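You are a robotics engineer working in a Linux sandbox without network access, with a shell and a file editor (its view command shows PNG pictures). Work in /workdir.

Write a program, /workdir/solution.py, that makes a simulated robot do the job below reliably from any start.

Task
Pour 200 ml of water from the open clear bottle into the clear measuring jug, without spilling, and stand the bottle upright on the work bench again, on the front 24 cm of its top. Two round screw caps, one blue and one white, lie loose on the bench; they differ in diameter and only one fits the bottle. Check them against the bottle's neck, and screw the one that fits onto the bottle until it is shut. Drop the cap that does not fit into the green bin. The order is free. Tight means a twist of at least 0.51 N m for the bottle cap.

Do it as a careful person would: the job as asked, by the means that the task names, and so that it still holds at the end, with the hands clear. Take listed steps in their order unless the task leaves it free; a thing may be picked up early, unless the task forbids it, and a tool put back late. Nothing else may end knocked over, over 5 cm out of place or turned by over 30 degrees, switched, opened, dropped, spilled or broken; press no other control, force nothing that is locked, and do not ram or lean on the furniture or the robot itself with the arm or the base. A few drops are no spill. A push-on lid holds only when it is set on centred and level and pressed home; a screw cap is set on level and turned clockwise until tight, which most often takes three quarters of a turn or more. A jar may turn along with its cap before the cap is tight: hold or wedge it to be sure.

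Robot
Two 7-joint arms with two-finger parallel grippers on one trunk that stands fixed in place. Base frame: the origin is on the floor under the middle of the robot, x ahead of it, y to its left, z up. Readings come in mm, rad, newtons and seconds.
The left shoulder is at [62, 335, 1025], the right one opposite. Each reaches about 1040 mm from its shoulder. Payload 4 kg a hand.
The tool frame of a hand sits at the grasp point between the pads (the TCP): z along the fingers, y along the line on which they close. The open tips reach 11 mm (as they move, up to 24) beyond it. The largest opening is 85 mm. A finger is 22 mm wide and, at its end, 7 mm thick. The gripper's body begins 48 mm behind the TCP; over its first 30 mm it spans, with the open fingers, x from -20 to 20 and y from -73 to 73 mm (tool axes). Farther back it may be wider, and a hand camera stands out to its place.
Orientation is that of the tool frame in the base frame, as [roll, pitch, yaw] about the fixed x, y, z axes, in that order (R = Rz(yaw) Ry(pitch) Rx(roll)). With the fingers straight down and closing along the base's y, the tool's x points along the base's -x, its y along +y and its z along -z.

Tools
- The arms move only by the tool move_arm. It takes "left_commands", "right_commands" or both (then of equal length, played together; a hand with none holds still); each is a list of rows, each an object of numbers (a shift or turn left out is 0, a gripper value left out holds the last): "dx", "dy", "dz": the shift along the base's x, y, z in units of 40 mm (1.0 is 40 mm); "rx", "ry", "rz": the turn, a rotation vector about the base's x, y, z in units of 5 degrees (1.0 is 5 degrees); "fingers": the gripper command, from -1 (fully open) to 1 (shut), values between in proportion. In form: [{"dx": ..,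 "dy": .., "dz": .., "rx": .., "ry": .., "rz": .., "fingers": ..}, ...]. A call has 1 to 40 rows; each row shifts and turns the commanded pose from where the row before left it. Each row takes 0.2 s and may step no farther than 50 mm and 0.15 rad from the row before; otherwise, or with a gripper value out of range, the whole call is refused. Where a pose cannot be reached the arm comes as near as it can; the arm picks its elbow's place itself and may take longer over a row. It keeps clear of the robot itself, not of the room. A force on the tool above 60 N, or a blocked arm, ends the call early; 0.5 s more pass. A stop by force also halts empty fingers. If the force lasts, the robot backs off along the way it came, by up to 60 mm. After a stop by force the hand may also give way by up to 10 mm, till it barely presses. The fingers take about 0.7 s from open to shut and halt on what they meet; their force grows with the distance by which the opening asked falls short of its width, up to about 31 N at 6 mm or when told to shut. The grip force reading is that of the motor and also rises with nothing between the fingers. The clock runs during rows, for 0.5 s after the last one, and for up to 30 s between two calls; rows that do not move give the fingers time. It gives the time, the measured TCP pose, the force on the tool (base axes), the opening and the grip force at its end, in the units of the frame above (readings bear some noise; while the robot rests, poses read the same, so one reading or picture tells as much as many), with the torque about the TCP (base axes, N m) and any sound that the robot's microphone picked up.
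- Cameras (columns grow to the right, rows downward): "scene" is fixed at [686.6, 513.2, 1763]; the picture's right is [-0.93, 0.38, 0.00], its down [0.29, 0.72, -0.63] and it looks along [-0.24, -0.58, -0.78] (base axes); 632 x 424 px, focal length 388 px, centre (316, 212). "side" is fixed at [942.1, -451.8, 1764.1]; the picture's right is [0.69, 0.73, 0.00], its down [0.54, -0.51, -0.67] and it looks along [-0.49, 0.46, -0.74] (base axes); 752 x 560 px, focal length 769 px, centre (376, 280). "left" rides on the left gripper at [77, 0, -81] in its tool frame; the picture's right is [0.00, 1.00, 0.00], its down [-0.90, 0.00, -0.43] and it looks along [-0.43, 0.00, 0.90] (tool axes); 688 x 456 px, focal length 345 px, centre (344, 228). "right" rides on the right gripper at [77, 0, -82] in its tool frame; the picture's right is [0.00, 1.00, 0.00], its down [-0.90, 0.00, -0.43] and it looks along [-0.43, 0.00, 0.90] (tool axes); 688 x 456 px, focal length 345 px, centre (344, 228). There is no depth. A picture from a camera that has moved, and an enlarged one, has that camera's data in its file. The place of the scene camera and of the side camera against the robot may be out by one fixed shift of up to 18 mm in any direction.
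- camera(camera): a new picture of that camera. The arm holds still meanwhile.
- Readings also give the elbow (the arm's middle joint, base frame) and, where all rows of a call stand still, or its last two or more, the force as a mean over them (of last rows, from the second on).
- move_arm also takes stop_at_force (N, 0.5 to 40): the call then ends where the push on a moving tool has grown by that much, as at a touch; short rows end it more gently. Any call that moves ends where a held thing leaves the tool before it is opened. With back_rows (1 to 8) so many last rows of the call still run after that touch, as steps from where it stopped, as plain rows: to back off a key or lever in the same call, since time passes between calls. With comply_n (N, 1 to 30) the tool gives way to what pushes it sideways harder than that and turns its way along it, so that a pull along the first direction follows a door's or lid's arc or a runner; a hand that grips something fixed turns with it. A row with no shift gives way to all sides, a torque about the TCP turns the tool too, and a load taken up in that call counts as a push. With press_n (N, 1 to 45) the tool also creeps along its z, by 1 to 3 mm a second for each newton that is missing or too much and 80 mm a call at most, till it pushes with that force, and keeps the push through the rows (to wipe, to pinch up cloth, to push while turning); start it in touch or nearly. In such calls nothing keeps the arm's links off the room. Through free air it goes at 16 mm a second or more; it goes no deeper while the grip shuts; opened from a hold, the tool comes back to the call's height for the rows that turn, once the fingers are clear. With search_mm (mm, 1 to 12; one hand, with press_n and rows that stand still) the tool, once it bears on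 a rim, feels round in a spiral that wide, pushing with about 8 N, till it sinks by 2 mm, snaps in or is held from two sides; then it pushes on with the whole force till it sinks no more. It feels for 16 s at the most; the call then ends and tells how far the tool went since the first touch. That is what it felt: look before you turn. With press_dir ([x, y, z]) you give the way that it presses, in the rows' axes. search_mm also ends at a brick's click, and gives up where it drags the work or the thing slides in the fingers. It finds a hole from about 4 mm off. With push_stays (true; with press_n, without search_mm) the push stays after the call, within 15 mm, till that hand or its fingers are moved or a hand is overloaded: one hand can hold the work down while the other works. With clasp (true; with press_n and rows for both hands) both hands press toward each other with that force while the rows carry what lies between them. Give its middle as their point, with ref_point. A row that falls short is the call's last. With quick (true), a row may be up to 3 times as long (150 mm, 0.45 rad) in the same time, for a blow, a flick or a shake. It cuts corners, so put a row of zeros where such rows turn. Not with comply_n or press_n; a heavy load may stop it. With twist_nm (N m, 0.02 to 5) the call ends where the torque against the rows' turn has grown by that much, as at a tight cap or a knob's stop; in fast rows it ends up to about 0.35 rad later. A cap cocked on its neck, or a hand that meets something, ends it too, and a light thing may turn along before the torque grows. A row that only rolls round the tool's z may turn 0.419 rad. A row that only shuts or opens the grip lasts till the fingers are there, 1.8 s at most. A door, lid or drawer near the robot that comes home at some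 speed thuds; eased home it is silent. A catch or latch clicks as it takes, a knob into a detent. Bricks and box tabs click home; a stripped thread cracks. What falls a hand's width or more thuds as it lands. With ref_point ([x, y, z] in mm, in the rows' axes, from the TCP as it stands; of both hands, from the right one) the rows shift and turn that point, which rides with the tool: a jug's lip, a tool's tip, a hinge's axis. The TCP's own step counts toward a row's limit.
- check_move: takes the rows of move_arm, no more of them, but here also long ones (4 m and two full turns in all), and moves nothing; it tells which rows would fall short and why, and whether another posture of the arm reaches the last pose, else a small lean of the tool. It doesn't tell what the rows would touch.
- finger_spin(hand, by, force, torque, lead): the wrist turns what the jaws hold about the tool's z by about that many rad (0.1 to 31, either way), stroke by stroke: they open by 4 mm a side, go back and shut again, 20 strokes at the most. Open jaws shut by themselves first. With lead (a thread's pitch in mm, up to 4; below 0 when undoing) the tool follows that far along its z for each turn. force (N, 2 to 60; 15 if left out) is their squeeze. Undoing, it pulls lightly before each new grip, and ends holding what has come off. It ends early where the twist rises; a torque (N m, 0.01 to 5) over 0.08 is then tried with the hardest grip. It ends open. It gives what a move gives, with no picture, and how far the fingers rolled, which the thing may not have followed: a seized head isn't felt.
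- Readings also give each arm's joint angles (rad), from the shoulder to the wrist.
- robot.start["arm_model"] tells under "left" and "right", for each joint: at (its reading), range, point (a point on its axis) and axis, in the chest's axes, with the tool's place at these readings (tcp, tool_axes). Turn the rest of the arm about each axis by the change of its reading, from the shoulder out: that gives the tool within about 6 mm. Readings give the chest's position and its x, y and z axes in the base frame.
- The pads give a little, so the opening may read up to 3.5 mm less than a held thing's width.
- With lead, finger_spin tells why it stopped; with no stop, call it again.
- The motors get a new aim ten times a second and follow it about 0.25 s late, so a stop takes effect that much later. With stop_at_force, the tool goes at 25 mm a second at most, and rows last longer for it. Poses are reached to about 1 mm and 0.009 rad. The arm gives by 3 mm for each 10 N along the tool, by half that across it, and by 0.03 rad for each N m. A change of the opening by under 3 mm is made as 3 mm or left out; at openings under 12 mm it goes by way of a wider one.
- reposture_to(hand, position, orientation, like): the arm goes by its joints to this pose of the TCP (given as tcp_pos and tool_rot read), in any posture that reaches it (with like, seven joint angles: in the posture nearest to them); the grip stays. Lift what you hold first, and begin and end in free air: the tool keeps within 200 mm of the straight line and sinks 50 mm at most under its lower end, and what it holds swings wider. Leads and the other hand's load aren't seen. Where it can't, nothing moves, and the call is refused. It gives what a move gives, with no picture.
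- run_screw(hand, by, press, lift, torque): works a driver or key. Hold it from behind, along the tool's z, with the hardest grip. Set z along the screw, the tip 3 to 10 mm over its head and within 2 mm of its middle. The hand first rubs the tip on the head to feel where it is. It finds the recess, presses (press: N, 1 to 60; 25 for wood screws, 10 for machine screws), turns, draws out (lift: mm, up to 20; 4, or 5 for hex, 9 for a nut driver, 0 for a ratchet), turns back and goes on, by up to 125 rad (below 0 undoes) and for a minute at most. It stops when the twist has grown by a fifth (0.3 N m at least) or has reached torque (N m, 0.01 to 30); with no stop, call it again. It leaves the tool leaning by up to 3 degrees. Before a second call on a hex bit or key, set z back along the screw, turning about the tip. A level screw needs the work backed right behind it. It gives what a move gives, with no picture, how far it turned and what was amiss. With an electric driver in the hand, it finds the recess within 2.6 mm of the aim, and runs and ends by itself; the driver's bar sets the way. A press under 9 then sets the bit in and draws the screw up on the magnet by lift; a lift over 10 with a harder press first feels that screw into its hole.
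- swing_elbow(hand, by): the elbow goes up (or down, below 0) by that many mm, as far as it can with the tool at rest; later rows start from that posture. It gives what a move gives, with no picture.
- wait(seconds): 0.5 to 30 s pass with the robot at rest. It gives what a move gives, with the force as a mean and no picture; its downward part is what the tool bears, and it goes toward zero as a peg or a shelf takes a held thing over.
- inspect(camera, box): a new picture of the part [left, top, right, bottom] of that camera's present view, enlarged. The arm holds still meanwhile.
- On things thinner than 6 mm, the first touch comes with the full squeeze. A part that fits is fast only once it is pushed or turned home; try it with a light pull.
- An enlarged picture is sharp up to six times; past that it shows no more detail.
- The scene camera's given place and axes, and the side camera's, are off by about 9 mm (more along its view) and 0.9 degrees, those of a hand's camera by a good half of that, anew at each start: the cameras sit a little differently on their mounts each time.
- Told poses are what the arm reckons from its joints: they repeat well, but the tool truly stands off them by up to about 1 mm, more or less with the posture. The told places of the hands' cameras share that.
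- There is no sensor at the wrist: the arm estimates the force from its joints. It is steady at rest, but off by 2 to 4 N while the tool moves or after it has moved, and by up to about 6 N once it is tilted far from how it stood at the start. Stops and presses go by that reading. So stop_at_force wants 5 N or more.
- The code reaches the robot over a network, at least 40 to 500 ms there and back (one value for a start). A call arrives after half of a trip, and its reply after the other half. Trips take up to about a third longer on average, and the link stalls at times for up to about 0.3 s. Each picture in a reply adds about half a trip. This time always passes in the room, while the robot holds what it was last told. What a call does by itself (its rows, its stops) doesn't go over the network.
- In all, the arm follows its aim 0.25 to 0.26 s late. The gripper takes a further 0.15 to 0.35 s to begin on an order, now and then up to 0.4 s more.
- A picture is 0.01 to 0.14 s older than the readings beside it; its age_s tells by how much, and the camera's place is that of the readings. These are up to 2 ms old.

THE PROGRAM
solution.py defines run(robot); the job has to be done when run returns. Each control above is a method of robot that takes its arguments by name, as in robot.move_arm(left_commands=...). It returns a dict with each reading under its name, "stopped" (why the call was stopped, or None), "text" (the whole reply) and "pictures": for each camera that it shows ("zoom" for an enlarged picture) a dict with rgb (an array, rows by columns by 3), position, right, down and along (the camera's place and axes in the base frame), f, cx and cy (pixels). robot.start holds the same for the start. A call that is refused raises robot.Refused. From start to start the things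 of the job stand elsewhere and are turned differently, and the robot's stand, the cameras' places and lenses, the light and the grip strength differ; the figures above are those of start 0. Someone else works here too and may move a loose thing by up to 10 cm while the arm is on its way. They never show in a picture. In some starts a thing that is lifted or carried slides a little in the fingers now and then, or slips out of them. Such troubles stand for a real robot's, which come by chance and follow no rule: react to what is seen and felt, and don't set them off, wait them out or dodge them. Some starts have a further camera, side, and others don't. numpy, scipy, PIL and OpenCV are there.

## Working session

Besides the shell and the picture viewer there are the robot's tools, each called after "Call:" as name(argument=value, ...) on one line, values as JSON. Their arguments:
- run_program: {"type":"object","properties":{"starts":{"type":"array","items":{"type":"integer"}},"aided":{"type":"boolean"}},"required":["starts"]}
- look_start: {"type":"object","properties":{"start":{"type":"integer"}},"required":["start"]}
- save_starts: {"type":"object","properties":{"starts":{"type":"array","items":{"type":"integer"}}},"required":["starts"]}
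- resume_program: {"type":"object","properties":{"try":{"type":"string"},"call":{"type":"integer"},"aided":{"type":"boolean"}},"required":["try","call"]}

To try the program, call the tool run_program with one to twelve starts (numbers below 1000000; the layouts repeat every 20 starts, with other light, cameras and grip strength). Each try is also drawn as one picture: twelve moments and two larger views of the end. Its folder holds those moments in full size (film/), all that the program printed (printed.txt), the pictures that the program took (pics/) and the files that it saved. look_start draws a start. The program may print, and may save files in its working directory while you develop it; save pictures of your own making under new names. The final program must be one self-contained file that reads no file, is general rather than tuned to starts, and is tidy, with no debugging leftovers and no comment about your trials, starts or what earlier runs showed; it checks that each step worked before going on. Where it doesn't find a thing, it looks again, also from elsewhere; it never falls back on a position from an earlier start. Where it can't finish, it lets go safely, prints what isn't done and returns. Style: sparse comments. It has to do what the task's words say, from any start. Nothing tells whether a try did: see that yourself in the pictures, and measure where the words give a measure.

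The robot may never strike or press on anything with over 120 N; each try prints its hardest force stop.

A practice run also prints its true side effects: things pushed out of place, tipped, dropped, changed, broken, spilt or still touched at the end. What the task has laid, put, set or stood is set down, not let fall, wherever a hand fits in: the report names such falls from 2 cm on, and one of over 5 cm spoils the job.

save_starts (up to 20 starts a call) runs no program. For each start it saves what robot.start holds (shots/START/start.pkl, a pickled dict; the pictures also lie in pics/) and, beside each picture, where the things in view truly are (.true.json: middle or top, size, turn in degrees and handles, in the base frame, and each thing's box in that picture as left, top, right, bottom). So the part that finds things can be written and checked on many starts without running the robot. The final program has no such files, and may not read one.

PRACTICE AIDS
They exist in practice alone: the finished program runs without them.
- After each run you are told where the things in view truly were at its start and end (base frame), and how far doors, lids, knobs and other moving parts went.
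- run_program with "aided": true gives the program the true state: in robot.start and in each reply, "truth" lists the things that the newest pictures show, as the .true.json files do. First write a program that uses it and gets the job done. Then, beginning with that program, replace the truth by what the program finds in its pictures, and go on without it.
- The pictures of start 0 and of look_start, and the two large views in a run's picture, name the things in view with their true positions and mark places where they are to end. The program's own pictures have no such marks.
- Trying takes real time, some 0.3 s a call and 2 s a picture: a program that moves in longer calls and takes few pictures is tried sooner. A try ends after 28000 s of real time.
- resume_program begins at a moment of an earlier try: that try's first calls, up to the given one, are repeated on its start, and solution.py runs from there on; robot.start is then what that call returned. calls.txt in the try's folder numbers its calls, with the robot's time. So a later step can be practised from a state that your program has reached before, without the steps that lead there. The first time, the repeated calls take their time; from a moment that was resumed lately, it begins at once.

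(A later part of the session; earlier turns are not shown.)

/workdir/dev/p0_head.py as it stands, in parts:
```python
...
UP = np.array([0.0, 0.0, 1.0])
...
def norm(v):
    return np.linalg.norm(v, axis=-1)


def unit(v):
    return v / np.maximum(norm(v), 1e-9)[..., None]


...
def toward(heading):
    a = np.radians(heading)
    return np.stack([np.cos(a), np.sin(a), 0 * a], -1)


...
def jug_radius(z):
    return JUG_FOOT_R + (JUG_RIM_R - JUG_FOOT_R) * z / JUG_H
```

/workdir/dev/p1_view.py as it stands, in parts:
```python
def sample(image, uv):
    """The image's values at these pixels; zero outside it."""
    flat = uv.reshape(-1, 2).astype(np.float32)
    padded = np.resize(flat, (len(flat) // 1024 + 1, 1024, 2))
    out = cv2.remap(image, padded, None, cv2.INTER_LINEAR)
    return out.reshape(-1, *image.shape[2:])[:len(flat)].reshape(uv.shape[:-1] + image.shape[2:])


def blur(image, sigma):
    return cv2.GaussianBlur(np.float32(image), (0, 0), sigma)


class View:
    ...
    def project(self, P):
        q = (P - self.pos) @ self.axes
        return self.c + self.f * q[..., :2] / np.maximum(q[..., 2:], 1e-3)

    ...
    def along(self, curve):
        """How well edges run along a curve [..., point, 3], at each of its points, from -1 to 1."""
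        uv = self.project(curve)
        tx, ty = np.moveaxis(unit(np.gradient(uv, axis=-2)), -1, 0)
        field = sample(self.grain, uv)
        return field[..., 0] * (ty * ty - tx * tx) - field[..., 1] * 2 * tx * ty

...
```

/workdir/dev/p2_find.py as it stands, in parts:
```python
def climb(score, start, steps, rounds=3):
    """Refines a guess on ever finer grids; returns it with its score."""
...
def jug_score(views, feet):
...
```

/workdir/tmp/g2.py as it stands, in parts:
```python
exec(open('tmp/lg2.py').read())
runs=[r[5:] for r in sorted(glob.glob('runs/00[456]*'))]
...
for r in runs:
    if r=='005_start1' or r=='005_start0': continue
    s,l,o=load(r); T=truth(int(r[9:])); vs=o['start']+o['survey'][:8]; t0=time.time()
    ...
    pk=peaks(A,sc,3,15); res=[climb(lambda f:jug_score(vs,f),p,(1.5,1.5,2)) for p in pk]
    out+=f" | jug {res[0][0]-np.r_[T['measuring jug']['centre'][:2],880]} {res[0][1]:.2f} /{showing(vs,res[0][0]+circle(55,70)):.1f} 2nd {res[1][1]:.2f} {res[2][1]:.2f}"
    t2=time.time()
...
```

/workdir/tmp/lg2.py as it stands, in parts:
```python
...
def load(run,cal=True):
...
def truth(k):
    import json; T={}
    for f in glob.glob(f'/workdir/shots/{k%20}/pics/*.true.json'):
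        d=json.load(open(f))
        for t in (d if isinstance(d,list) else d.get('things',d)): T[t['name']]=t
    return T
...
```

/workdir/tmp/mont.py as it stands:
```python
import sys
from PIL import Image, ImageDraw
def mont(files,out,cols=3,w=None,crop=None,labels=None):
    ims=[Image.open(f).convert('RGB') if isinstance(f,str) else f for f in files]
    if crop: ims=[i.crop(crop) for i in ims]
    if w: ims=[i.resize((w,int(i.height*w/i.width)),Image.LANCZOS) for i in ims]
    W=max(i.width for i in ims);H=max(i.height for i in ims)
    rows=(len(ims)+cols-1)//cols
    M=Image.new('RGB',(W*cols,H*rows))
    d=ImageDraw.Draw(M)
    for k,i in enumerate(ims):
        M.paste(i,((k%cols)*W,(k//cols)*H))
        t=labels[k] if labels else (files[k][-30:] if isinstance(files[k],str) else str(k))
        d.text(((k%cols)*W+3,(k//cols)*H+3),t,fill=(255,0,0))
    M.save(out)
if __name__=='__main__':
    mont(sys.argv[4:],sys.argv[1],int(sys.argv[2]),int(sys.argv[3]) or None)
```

View /workdir/tmp/m1.png

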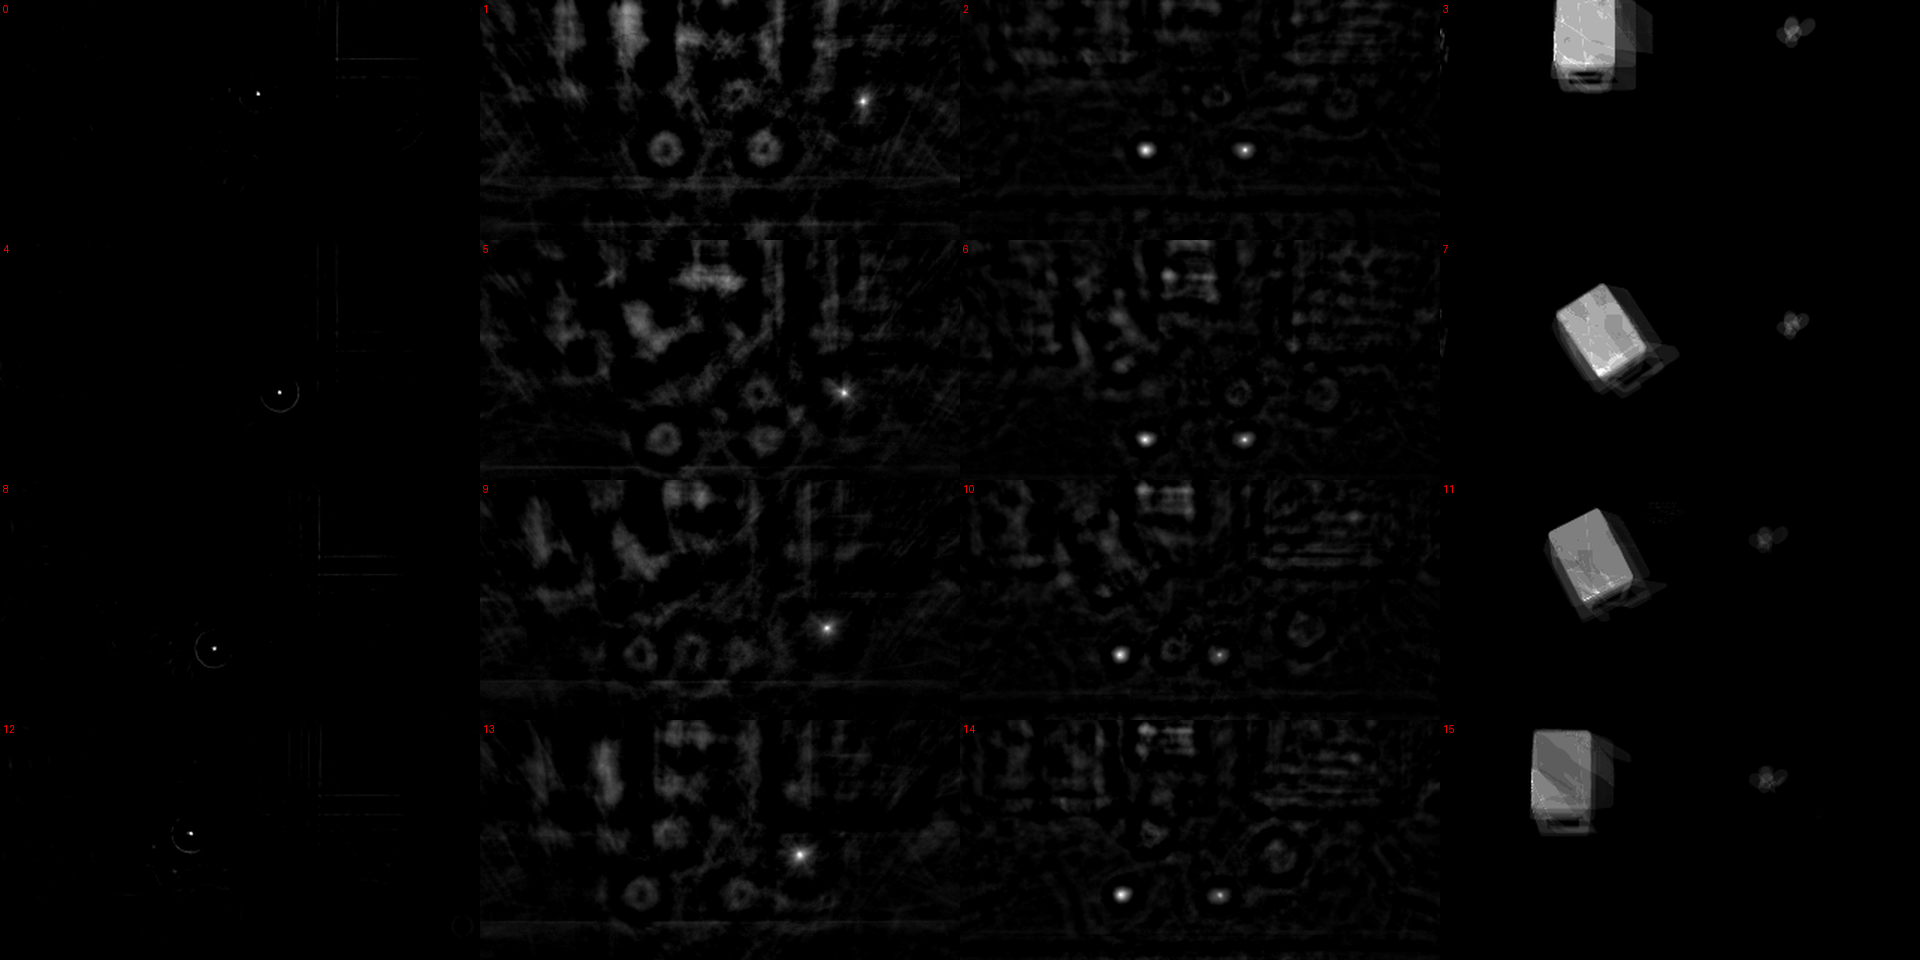

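```bash
cd /workdir && cat > tmp/g3.py <<'E'
exec(open('tmp/lg2.py').read())
I=[]
for r in ('005_start4','005_start2','005_start0','005_start1','005_start5','005_start8'):
    s,l,o=load(r); T=o['jug0'][0].truth['measuring jug']
    j=np.r_[T['centre'][:2],880]-14.5*toward(T['yaw'])
    vs=o['jug_r2']+o['jug0']+o['jug_low'][:1]
    j2,sc=climb(lambda f:jug_score(vs,f),j,(1.5,1.5,1))
    print(r,T['yaw'],j2-j,sc)
    # plane through the axis, facing the camera
    for v in (o['jug0'][0],o['jug2'][0],o['jug_low'][1]):
        d=unit((v.pos-j)*[1,1,0]); h0=np.degrees(np.arctan2(d[1],d[0]))
        al,z=np.meshgrid(np.arange(-180,180,.5)+h0+90,np.arange(70,-8,-.2))
        P=j2+toward(al)*(jug_radius(z)-1)[...,None]+z[...,None]*UP
        w=sample(v.rgb,v.project(P)); red=np.clip((w[...,0]-w[...,1])/(w[...,0]+w[...,1]+20)-.06,0,1)
        pr=red.sum(1); from scipy.signal import find_peaks
        # marks: thin rows
        thin=np.clip(red-np.maximum(np.roll(red,7,0),np.roll(red,-7,0))*1.5,0,1); thin=cv2.erode(thin.astype('float32'),np.ones((1,12)))
        k,_=find_peaks(blur(thin.sum(1)[:,None],1.5)[:,0],height=.3)
        print('   marks',[(round(z[i,0],1),round(al[0,thin[i].argmax()]-T['yaw'])%360,round((al[0,thin[i].argmax()]-h0)%360)) for i in k])
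        w=np.clip((w-w[w.sum(2)>0].mean())*2+128,0,255).astype('uint8')
        for t in range(0,70,5): cv2.line(w,(0,int((70-t)/.2)),(25,int((70-t)/.2)),(255,255,0)); cv2.line(w,(345,int((70-t)/.2)),(375,int((70-t)/.2)),(255,255,0)); cv2.putText(w,str(t),(378,int((70-t)/.2)+4),0,.4,(255,255,0))
        I.append(Image.fromarray(w))
mont(I[:12],'tmp/m1.png',3,660)
E
time python tmp/g3.py
```

```text
005_start4 -74.0 [ 0.9  -3.24  1.16] 1.1004684837586234
   marks [(np.float64(66.2), 261, 313), (np.float64(51.0), 252, 304), (np.float64(35.4), 255, 308), (np.float64(19.0), 251, 303)]
   marks [(np.float64(66.2), 261, 313), (np.float64(51.0), 252, 304), (np.float64(35.4), 253, 305), (np.float64(19.2), 252, 304)]
   marks [(np.float64(51.0), 201, 254), (np.float64(35.6), 261, 314), (np.float64(32.0), 196, 248), (np.float64(19.2), 251, 304)]
005_start2 11.0 [-1.5 -1.5  0. ] 1.227425969327369
   marks [(np.float64(66.6), 258, 14), (np.float64(51.8), 254, 10), (np.float64(36.0), 260, 16), (np.float64(29.8), 49, 164), (np.float64(20.0), 253, 8), (np.float64(7.2), 51, 166)]
   marks [(np.float64(66.6), 253, 8), (np.float64(51.8), 253, 8), (np.float64(36.2), 253, 8), (np.float64(29.8), 51, 166), (np.float64(20.0), 253, 8), (np.float64(7.4), 50, 166)]
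   marks [(np.float64(51.6), 257, 31), (np.float64(47.8), 0, 134), (np.float64(36.0), 257, 31), (np.float64(25.8), 4, 138), (np.float64(19.8), 255, 29)]
005_start0 -86.0 [-0.9   0.48  0.16] 1.0058648981228504
   marks [(np.float64(50.2), 246, 287), (np.float64(35.0), 258, 299), (np.float64(18.0), 248, 290)]
   marks [(np.float64(50.2), 246, 288), (np.float64(35.0), 257, 298), (np.float64(18.0), 249, 290)]
   marks []
005_start1 165.0 [-0.9  -0.3   0.76] 0.9925996869842985
   marks [(np.float64(52.0), 254, 192), (np.float64(36.6), 259, 197)]
   marks [(np.float64(52.0), 255, 192), (np.float64(36.6), 252, 190)]
   marks [(np.float64(40.6), 48, 346), (np.float64(36.6), 262, 200)]
005_start5 88.0 [ 0.   -0.24  0.6 ] 1.124776328261563
   marks [(np.float64(37.0), 250, 110)]
   marks [(np.float64(37.0), 257, 118)]
   marks [(np.float64(36.6), 259, 120)]
005_start8 61.0 [-0.96 -0.6   0.24] 1.090984088833779
   marks []
   marks []
   marks []
real	0m9.272s
user	0m7.628s
sys	0m2.123s
```

View /workdir/tmp/m1.png

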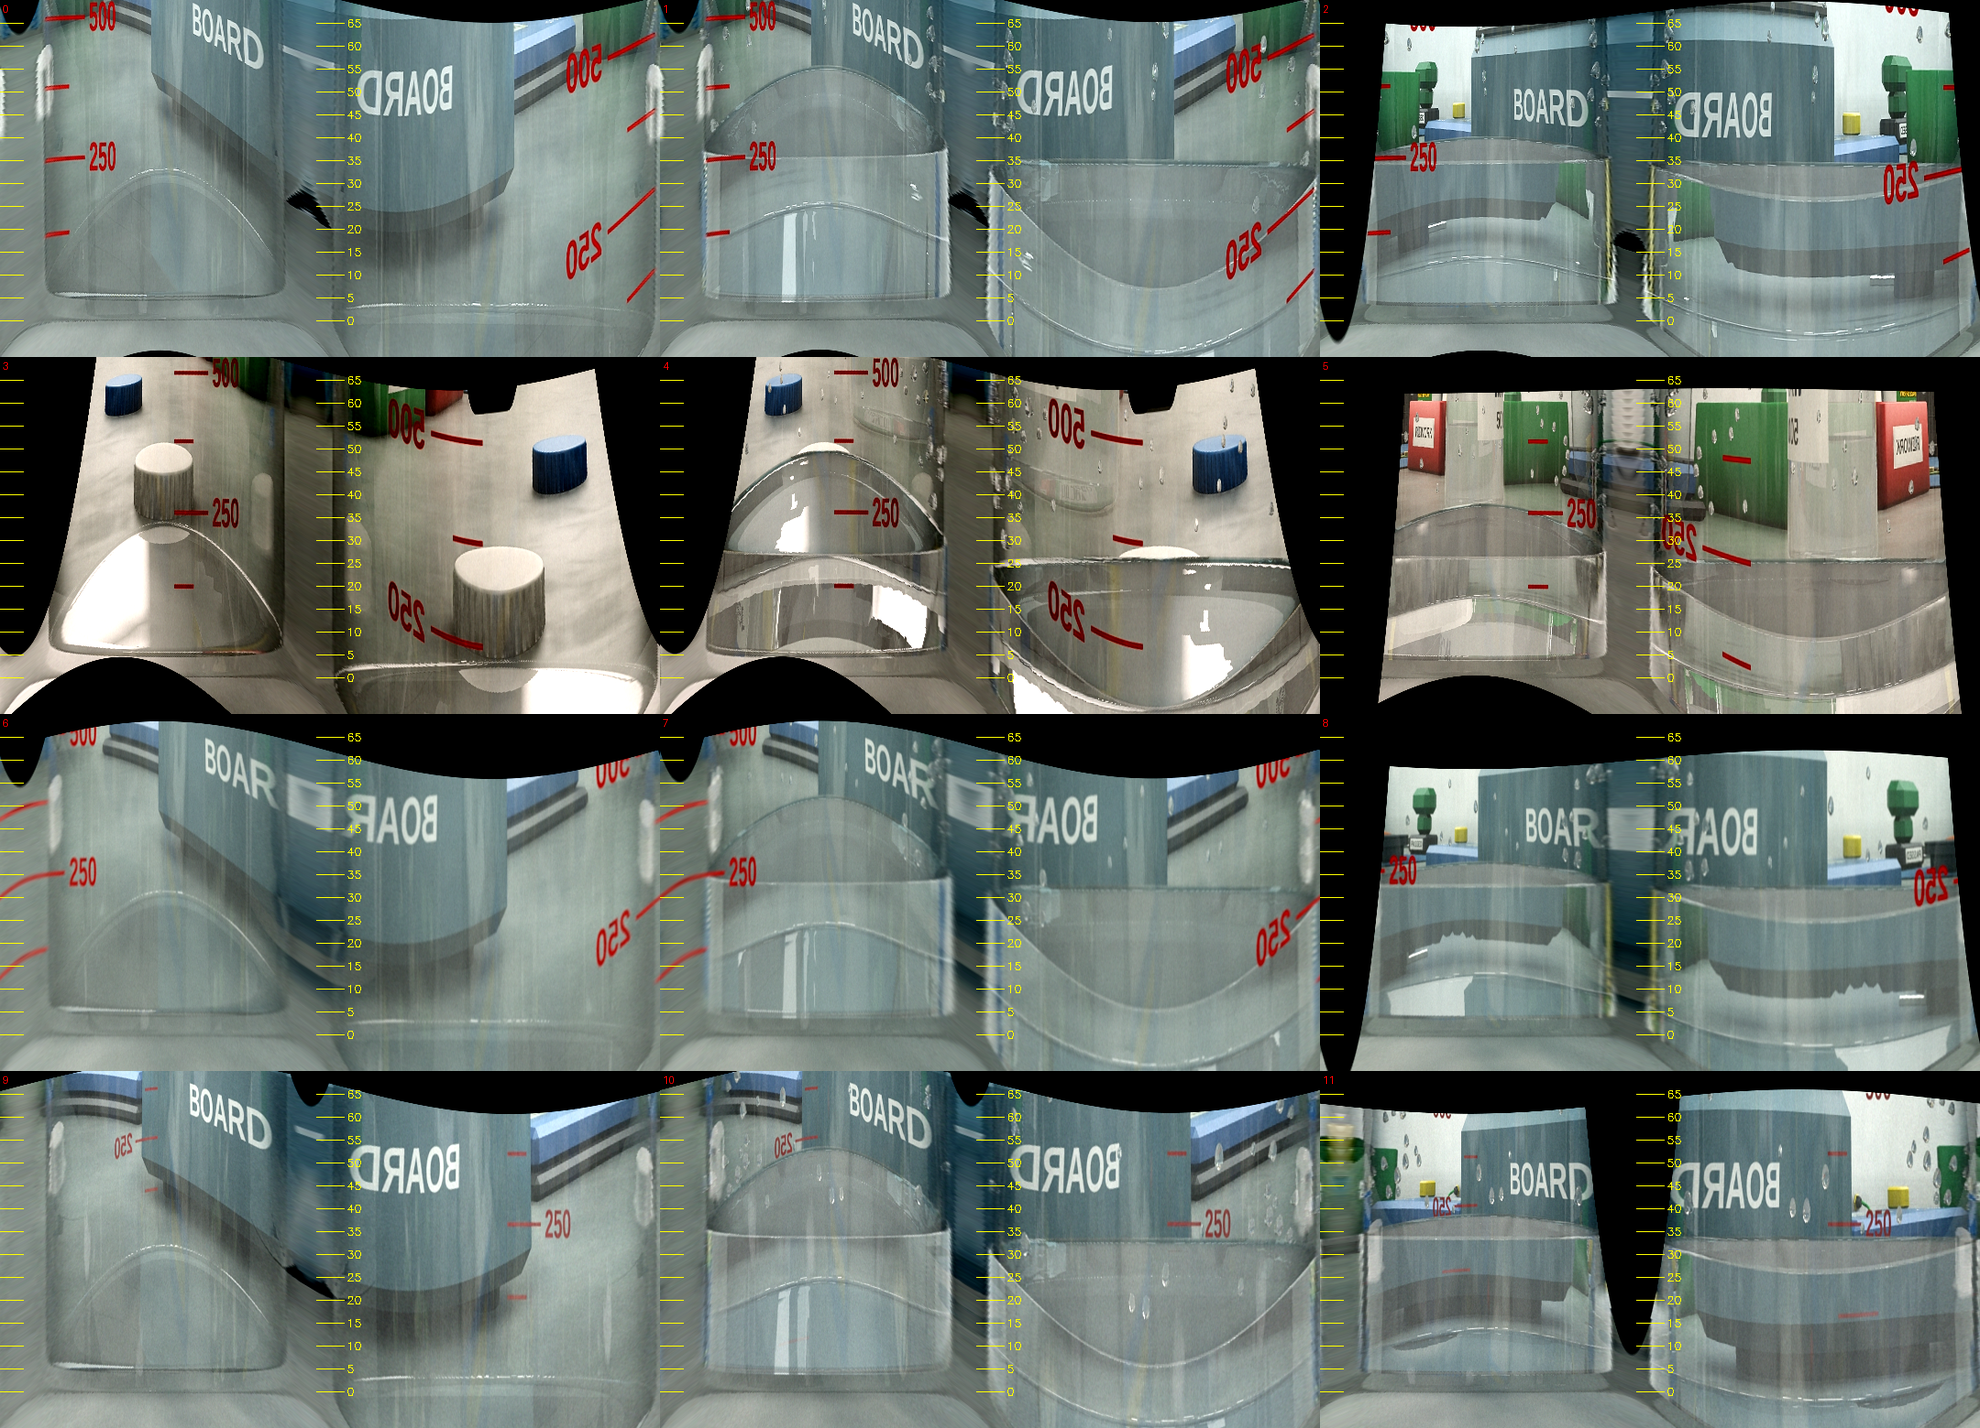

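```bash
cd /workdir && cat > tmp/g4.py <<'E'
exec(open('tmp/lg2.py').read())
import matplotlib; matplotlib.use('Agg'); import matplotlib.pyplot as plt
D=[]
for r in ('005_start4','005_start2','005_start0','005_start1','005_start5','005_start8'):
    s,l,o=load(r); T=o['jug0'][0].truth['measuring jug']
    j=np.r_[T['centre'][:2],880]-14.5*toward(T['yaw'])
    vs=o['jug_r2']+o['jug0']
    j2,sc=climb(lambda f:jug_score(vs,f),j,(1.5,1.5,0)); D.append((o,j2,T)); print(j2-j)
fig,ax=plt.subplots(2,4,figsize=(20,11))
def arc(v,j,r,z,a0,a1):
    d=v.pos-j; h=np.degrees(np.arctan2(d[1],d[0])); return j+toward(h+np.linspace(a0,a1,40))*r[...,None,None]+z[...,None,None]*UP
R,Z=np.meshgrid(np.arange(42,54,.1),np.arange(-3,9,.1))
for k,t in enumerate(('jug0','jug2')):
    for i,(a0,a1) in enumerate(((-80,80),(100,260))):
        m=np.mean([o[t][0].along(arc(o[t][0],j,R,Z,a0,a1)).mean(-1) for o,j,T in D],0); c=ax[k,i].pcolormesh(R,Z,m); ax[k,i].set_title(f'{t} {a0}'); plt.colorbar(c)
R,Z=np.meshgrid(np.arange(54,66,.1),np.arange(139,151,.1))
m=np.mean([v.along(arc(v,j,R,Z,-180,180)).mean(-1) for o,j,T in D[2:] for v in o['survey']+o['jug_r2'] if v.side=='right'],0); ax[0,2].pcolormesh(R,Z,m)
for o,j,T in D:
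    v=o['jug0'][0]; d=unit((v.pos-j)*[1,1,0]); cos=jug_radius(v.pos[2]-880)/norm((v.pos-j)[:2]); dr=np.arange(-6,4,.1); h=np.linspace(8,45,30)[:,None]
    for sg in (1,-1):
        out=d*cos+sg*np.cross(UP,d)*np.sqrt(1-cos**2)
        ax[1,2].plot(dr,v.along(j+out*(jug_radius(h)+dr[:,None,None])+h*UP).mean(-1),'-' if sg>0 else '--')
# handle plane
a,z=np.meshgrid(np.arange(-90,120,.3),np.arange(160,-5,-.3))
for axx,k in ((ax[0,3],0),(ax[1,3],3)):
    o,j,T=D[k]; axx.imshow(np.clip(sample(o['jug_r2'][0].rgb,o['jug_r2'][0].project(j+toward(T['yaw'])*a[...,None]+z[...,None]*UP))*1.3,0,255).astype('uint8'),extent=(-90,120,-5,160))
plt.tight_layout(); plt.savefig('tmp/m1.png',dpi=95)
E
time python tmp/g4.py
```

```text
Traceback (most recent call last):
  File "/workdir/tmp/g4.py", line 2, in <module>
    import matplotlib; matplotlib.use('Agg'); import matplotlib.pyplot as plt
    ^^^^^^^^^^^^^^^^^
ModuleNotFoundError: No module named 'matplotlib'

real	0m0.433s
user	0m0.535s
sys	0m0.080s
```

View /workdir/tmp/m1.png

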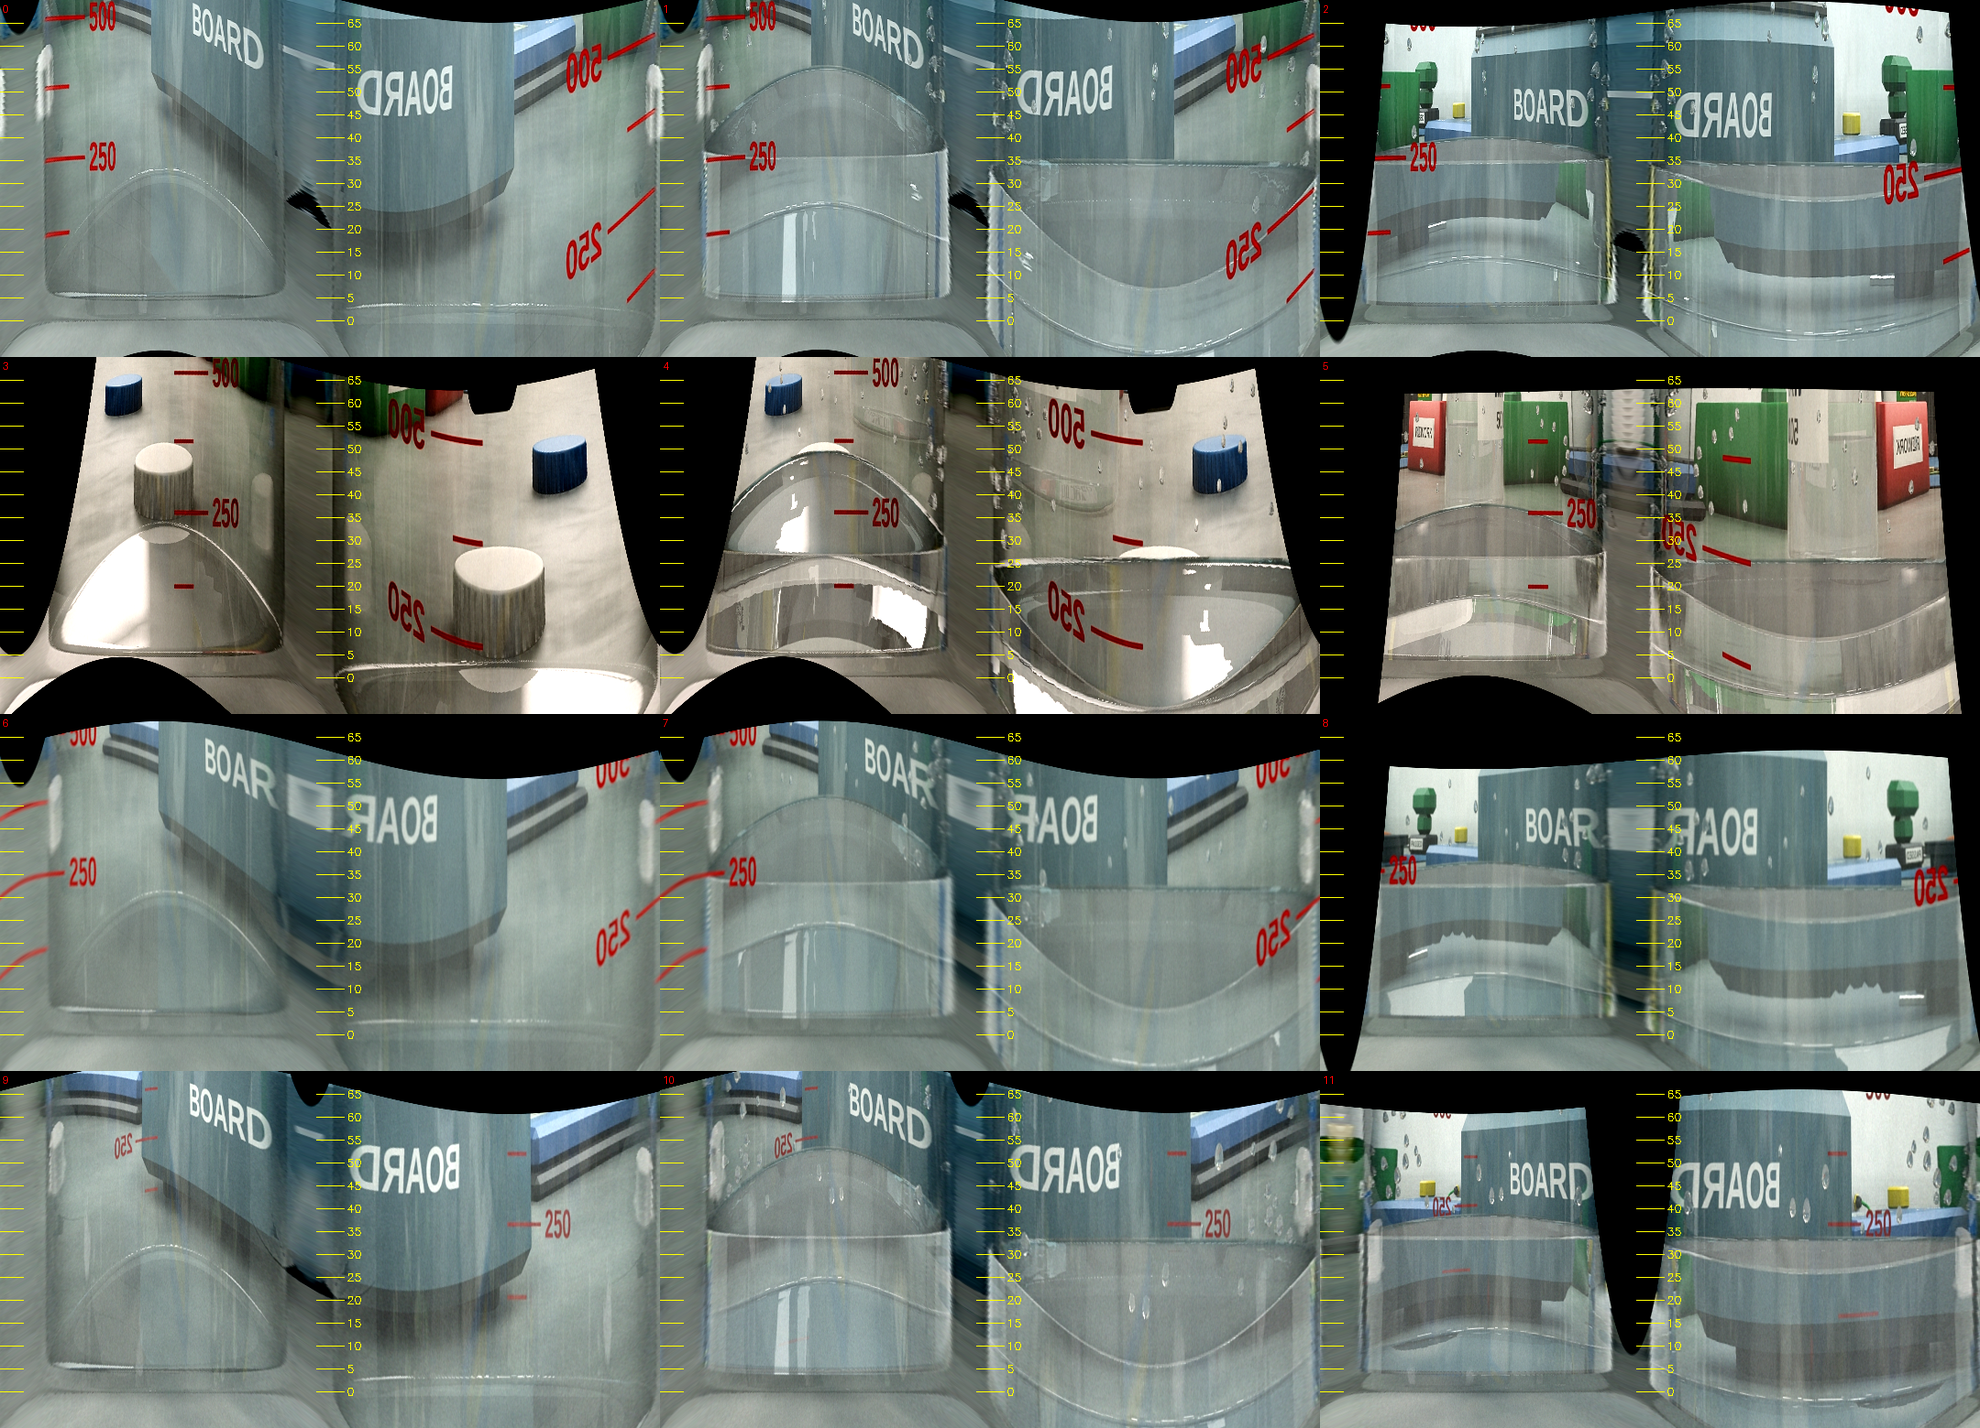

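```bash
cd /workdir && cat >> tmp/lg2.py <<'E'
def heat(m,xs,ys,tx,ty,size=(480,480),lim=None):
    if m.ndim==2:
        lo,hi=lim or (m.min(),m.max()); m=cv2.applyColorMap((np.clip((m-lo)/(hi-lo),0,1)*255).astype('uint8'),cv2.COLORMAP_VIRIDIS)[...,::-1]
    a=np.ascontiguousarray(cv2.resize(np.clip(m,0,255).astype('uint8'),size,interpolation=cv2.INTER_LINEAR))
    for t in tx:
        u=int((t-xs[0])/(xs[-1]-xs[0])*size[0]); cv2.line(a,(u,size[1]-12),(u,size[1]),(255,0,0)); cv2.putText(a,f'{t:g}',(u-8,size[1]-15),0,.4,(255,255,255))
    for t in ty:
        u=int((t-ys[0])/(ys[-1]-ys[0])*size[1]); cv2.line(a,(0,u),(12,u),(255,0,0)); cv2.putText(a,f'{t:g}',(14,u+4),0,.4,(255,255,255))
    return Image.fromarray(a)
E
cat > tmp/g4.py <<'E'
exec(open('tmp/lg2.py').read())
D=[]
for r in ('005_start4','005_start2','005_start0','005_start1','005_start5','005_start8'):
    s,l,o=load(r); T=o['jug0'][0].truth['measuring jug']
    j=np.r_[T['centre'][:2],880]-14.5*toward(T['yaw'])
    vs=o['jug_r2']+o['jug0']
    j2,sc=climb(lambda f:jug_score(vs,f),j,(1.5,1.5,0)); D.append((o,j2,T)); print(j2-j)
I=[];L=[]
def arc(v,j,r,z,a0,a1):
    d=v.pos-j; h=np.degrees(np.arctan2(d[1],d[0])); return j+toward(h+np.linspace(a0,a1,40))*r[...,None,None]+z[...,None,None]*UP
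R,Z=np.meshgrid(np.arange(42,54,.1),np.arange(9,-3,-.1))
for k,t in enumerate(('jug0','jug2')):
    for i,(a0,a1) in enumerate(((-80,80),(100,260))):
        m=np.mean([o[t][0].along(arc(o[t][0],j,R,Z,a0,a1)).mean(-1) for o,j,T in D],0); I.append(heat(m,R[0],Z[:,0],range(42,54),range(-3,9))); L.append(f'{t} {a0} {m.max():.2f}')
R,Z=np.meshgrid(np.arange(54,66,.1),np.arange(151,139,-.1))
m=np.mean([v.along(arc(v,j,R,Z,-180,180)).mean(-1) for o,j,T in D[2:] for v in o['survey']+o['jug_r2'] if v.side=='right'],0); I.append(heat(m,R[0],Z[:,0],range(54,66),range(139,151))); L.append('rim')
rows=[]
for o,j,T in D:
    v=o['jug0'][0]; d=unit((v.pos-j)*[1,1,0]); cos=jug_radius(v.pos[2]-880)/norm((v.pos-j)[:2]); dr=np.arange(-6,4,.1); h=np.linspace(8,45,30)[:,None]
    for sg in (1,-1):
        out=d*cos+sg*np.cross(UP,d)*np.sqrt(1-cos**2)
        rows+=[v.along(j+out*(jug_radius(h)+dr[:,None,None])+h*UP).mean(-1)]*20
I.append(heat(np.array(rows),dr,[0,1],range(-6,4),[]));L.append('flank')
a,z=np.meshgrid(np.arange(-90,120,.3),np.arange(160,-5,-.3))
for k in (0,3):
    o,j,T=D[k]; I.append(heat(sample(o['jug_r2'][0].rgb,o['jug_r2'][0].project(j+toward(T['yaw'])*a[...,None]+z[...,None]*UP))*1.3,a[0],z[:,0],range(-80,120,20),range(0,160,10))); L.append('h')
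mont(I,'tmp/m1.png',4,labels=L)
E
time python tmp/g4.py
```

```text
[ 3.12 -1.26  0.  ]
[-1.5 -1.5  0. ]
[-0.84 -0.48  0.  ]
[-0.54  0.06  0.  ]
[1.2  0.96 0.  ]
[-0.36 -0.12  0.  ]
real	0m9.464s
user	0m7.447s
sys	0m2.544s
```

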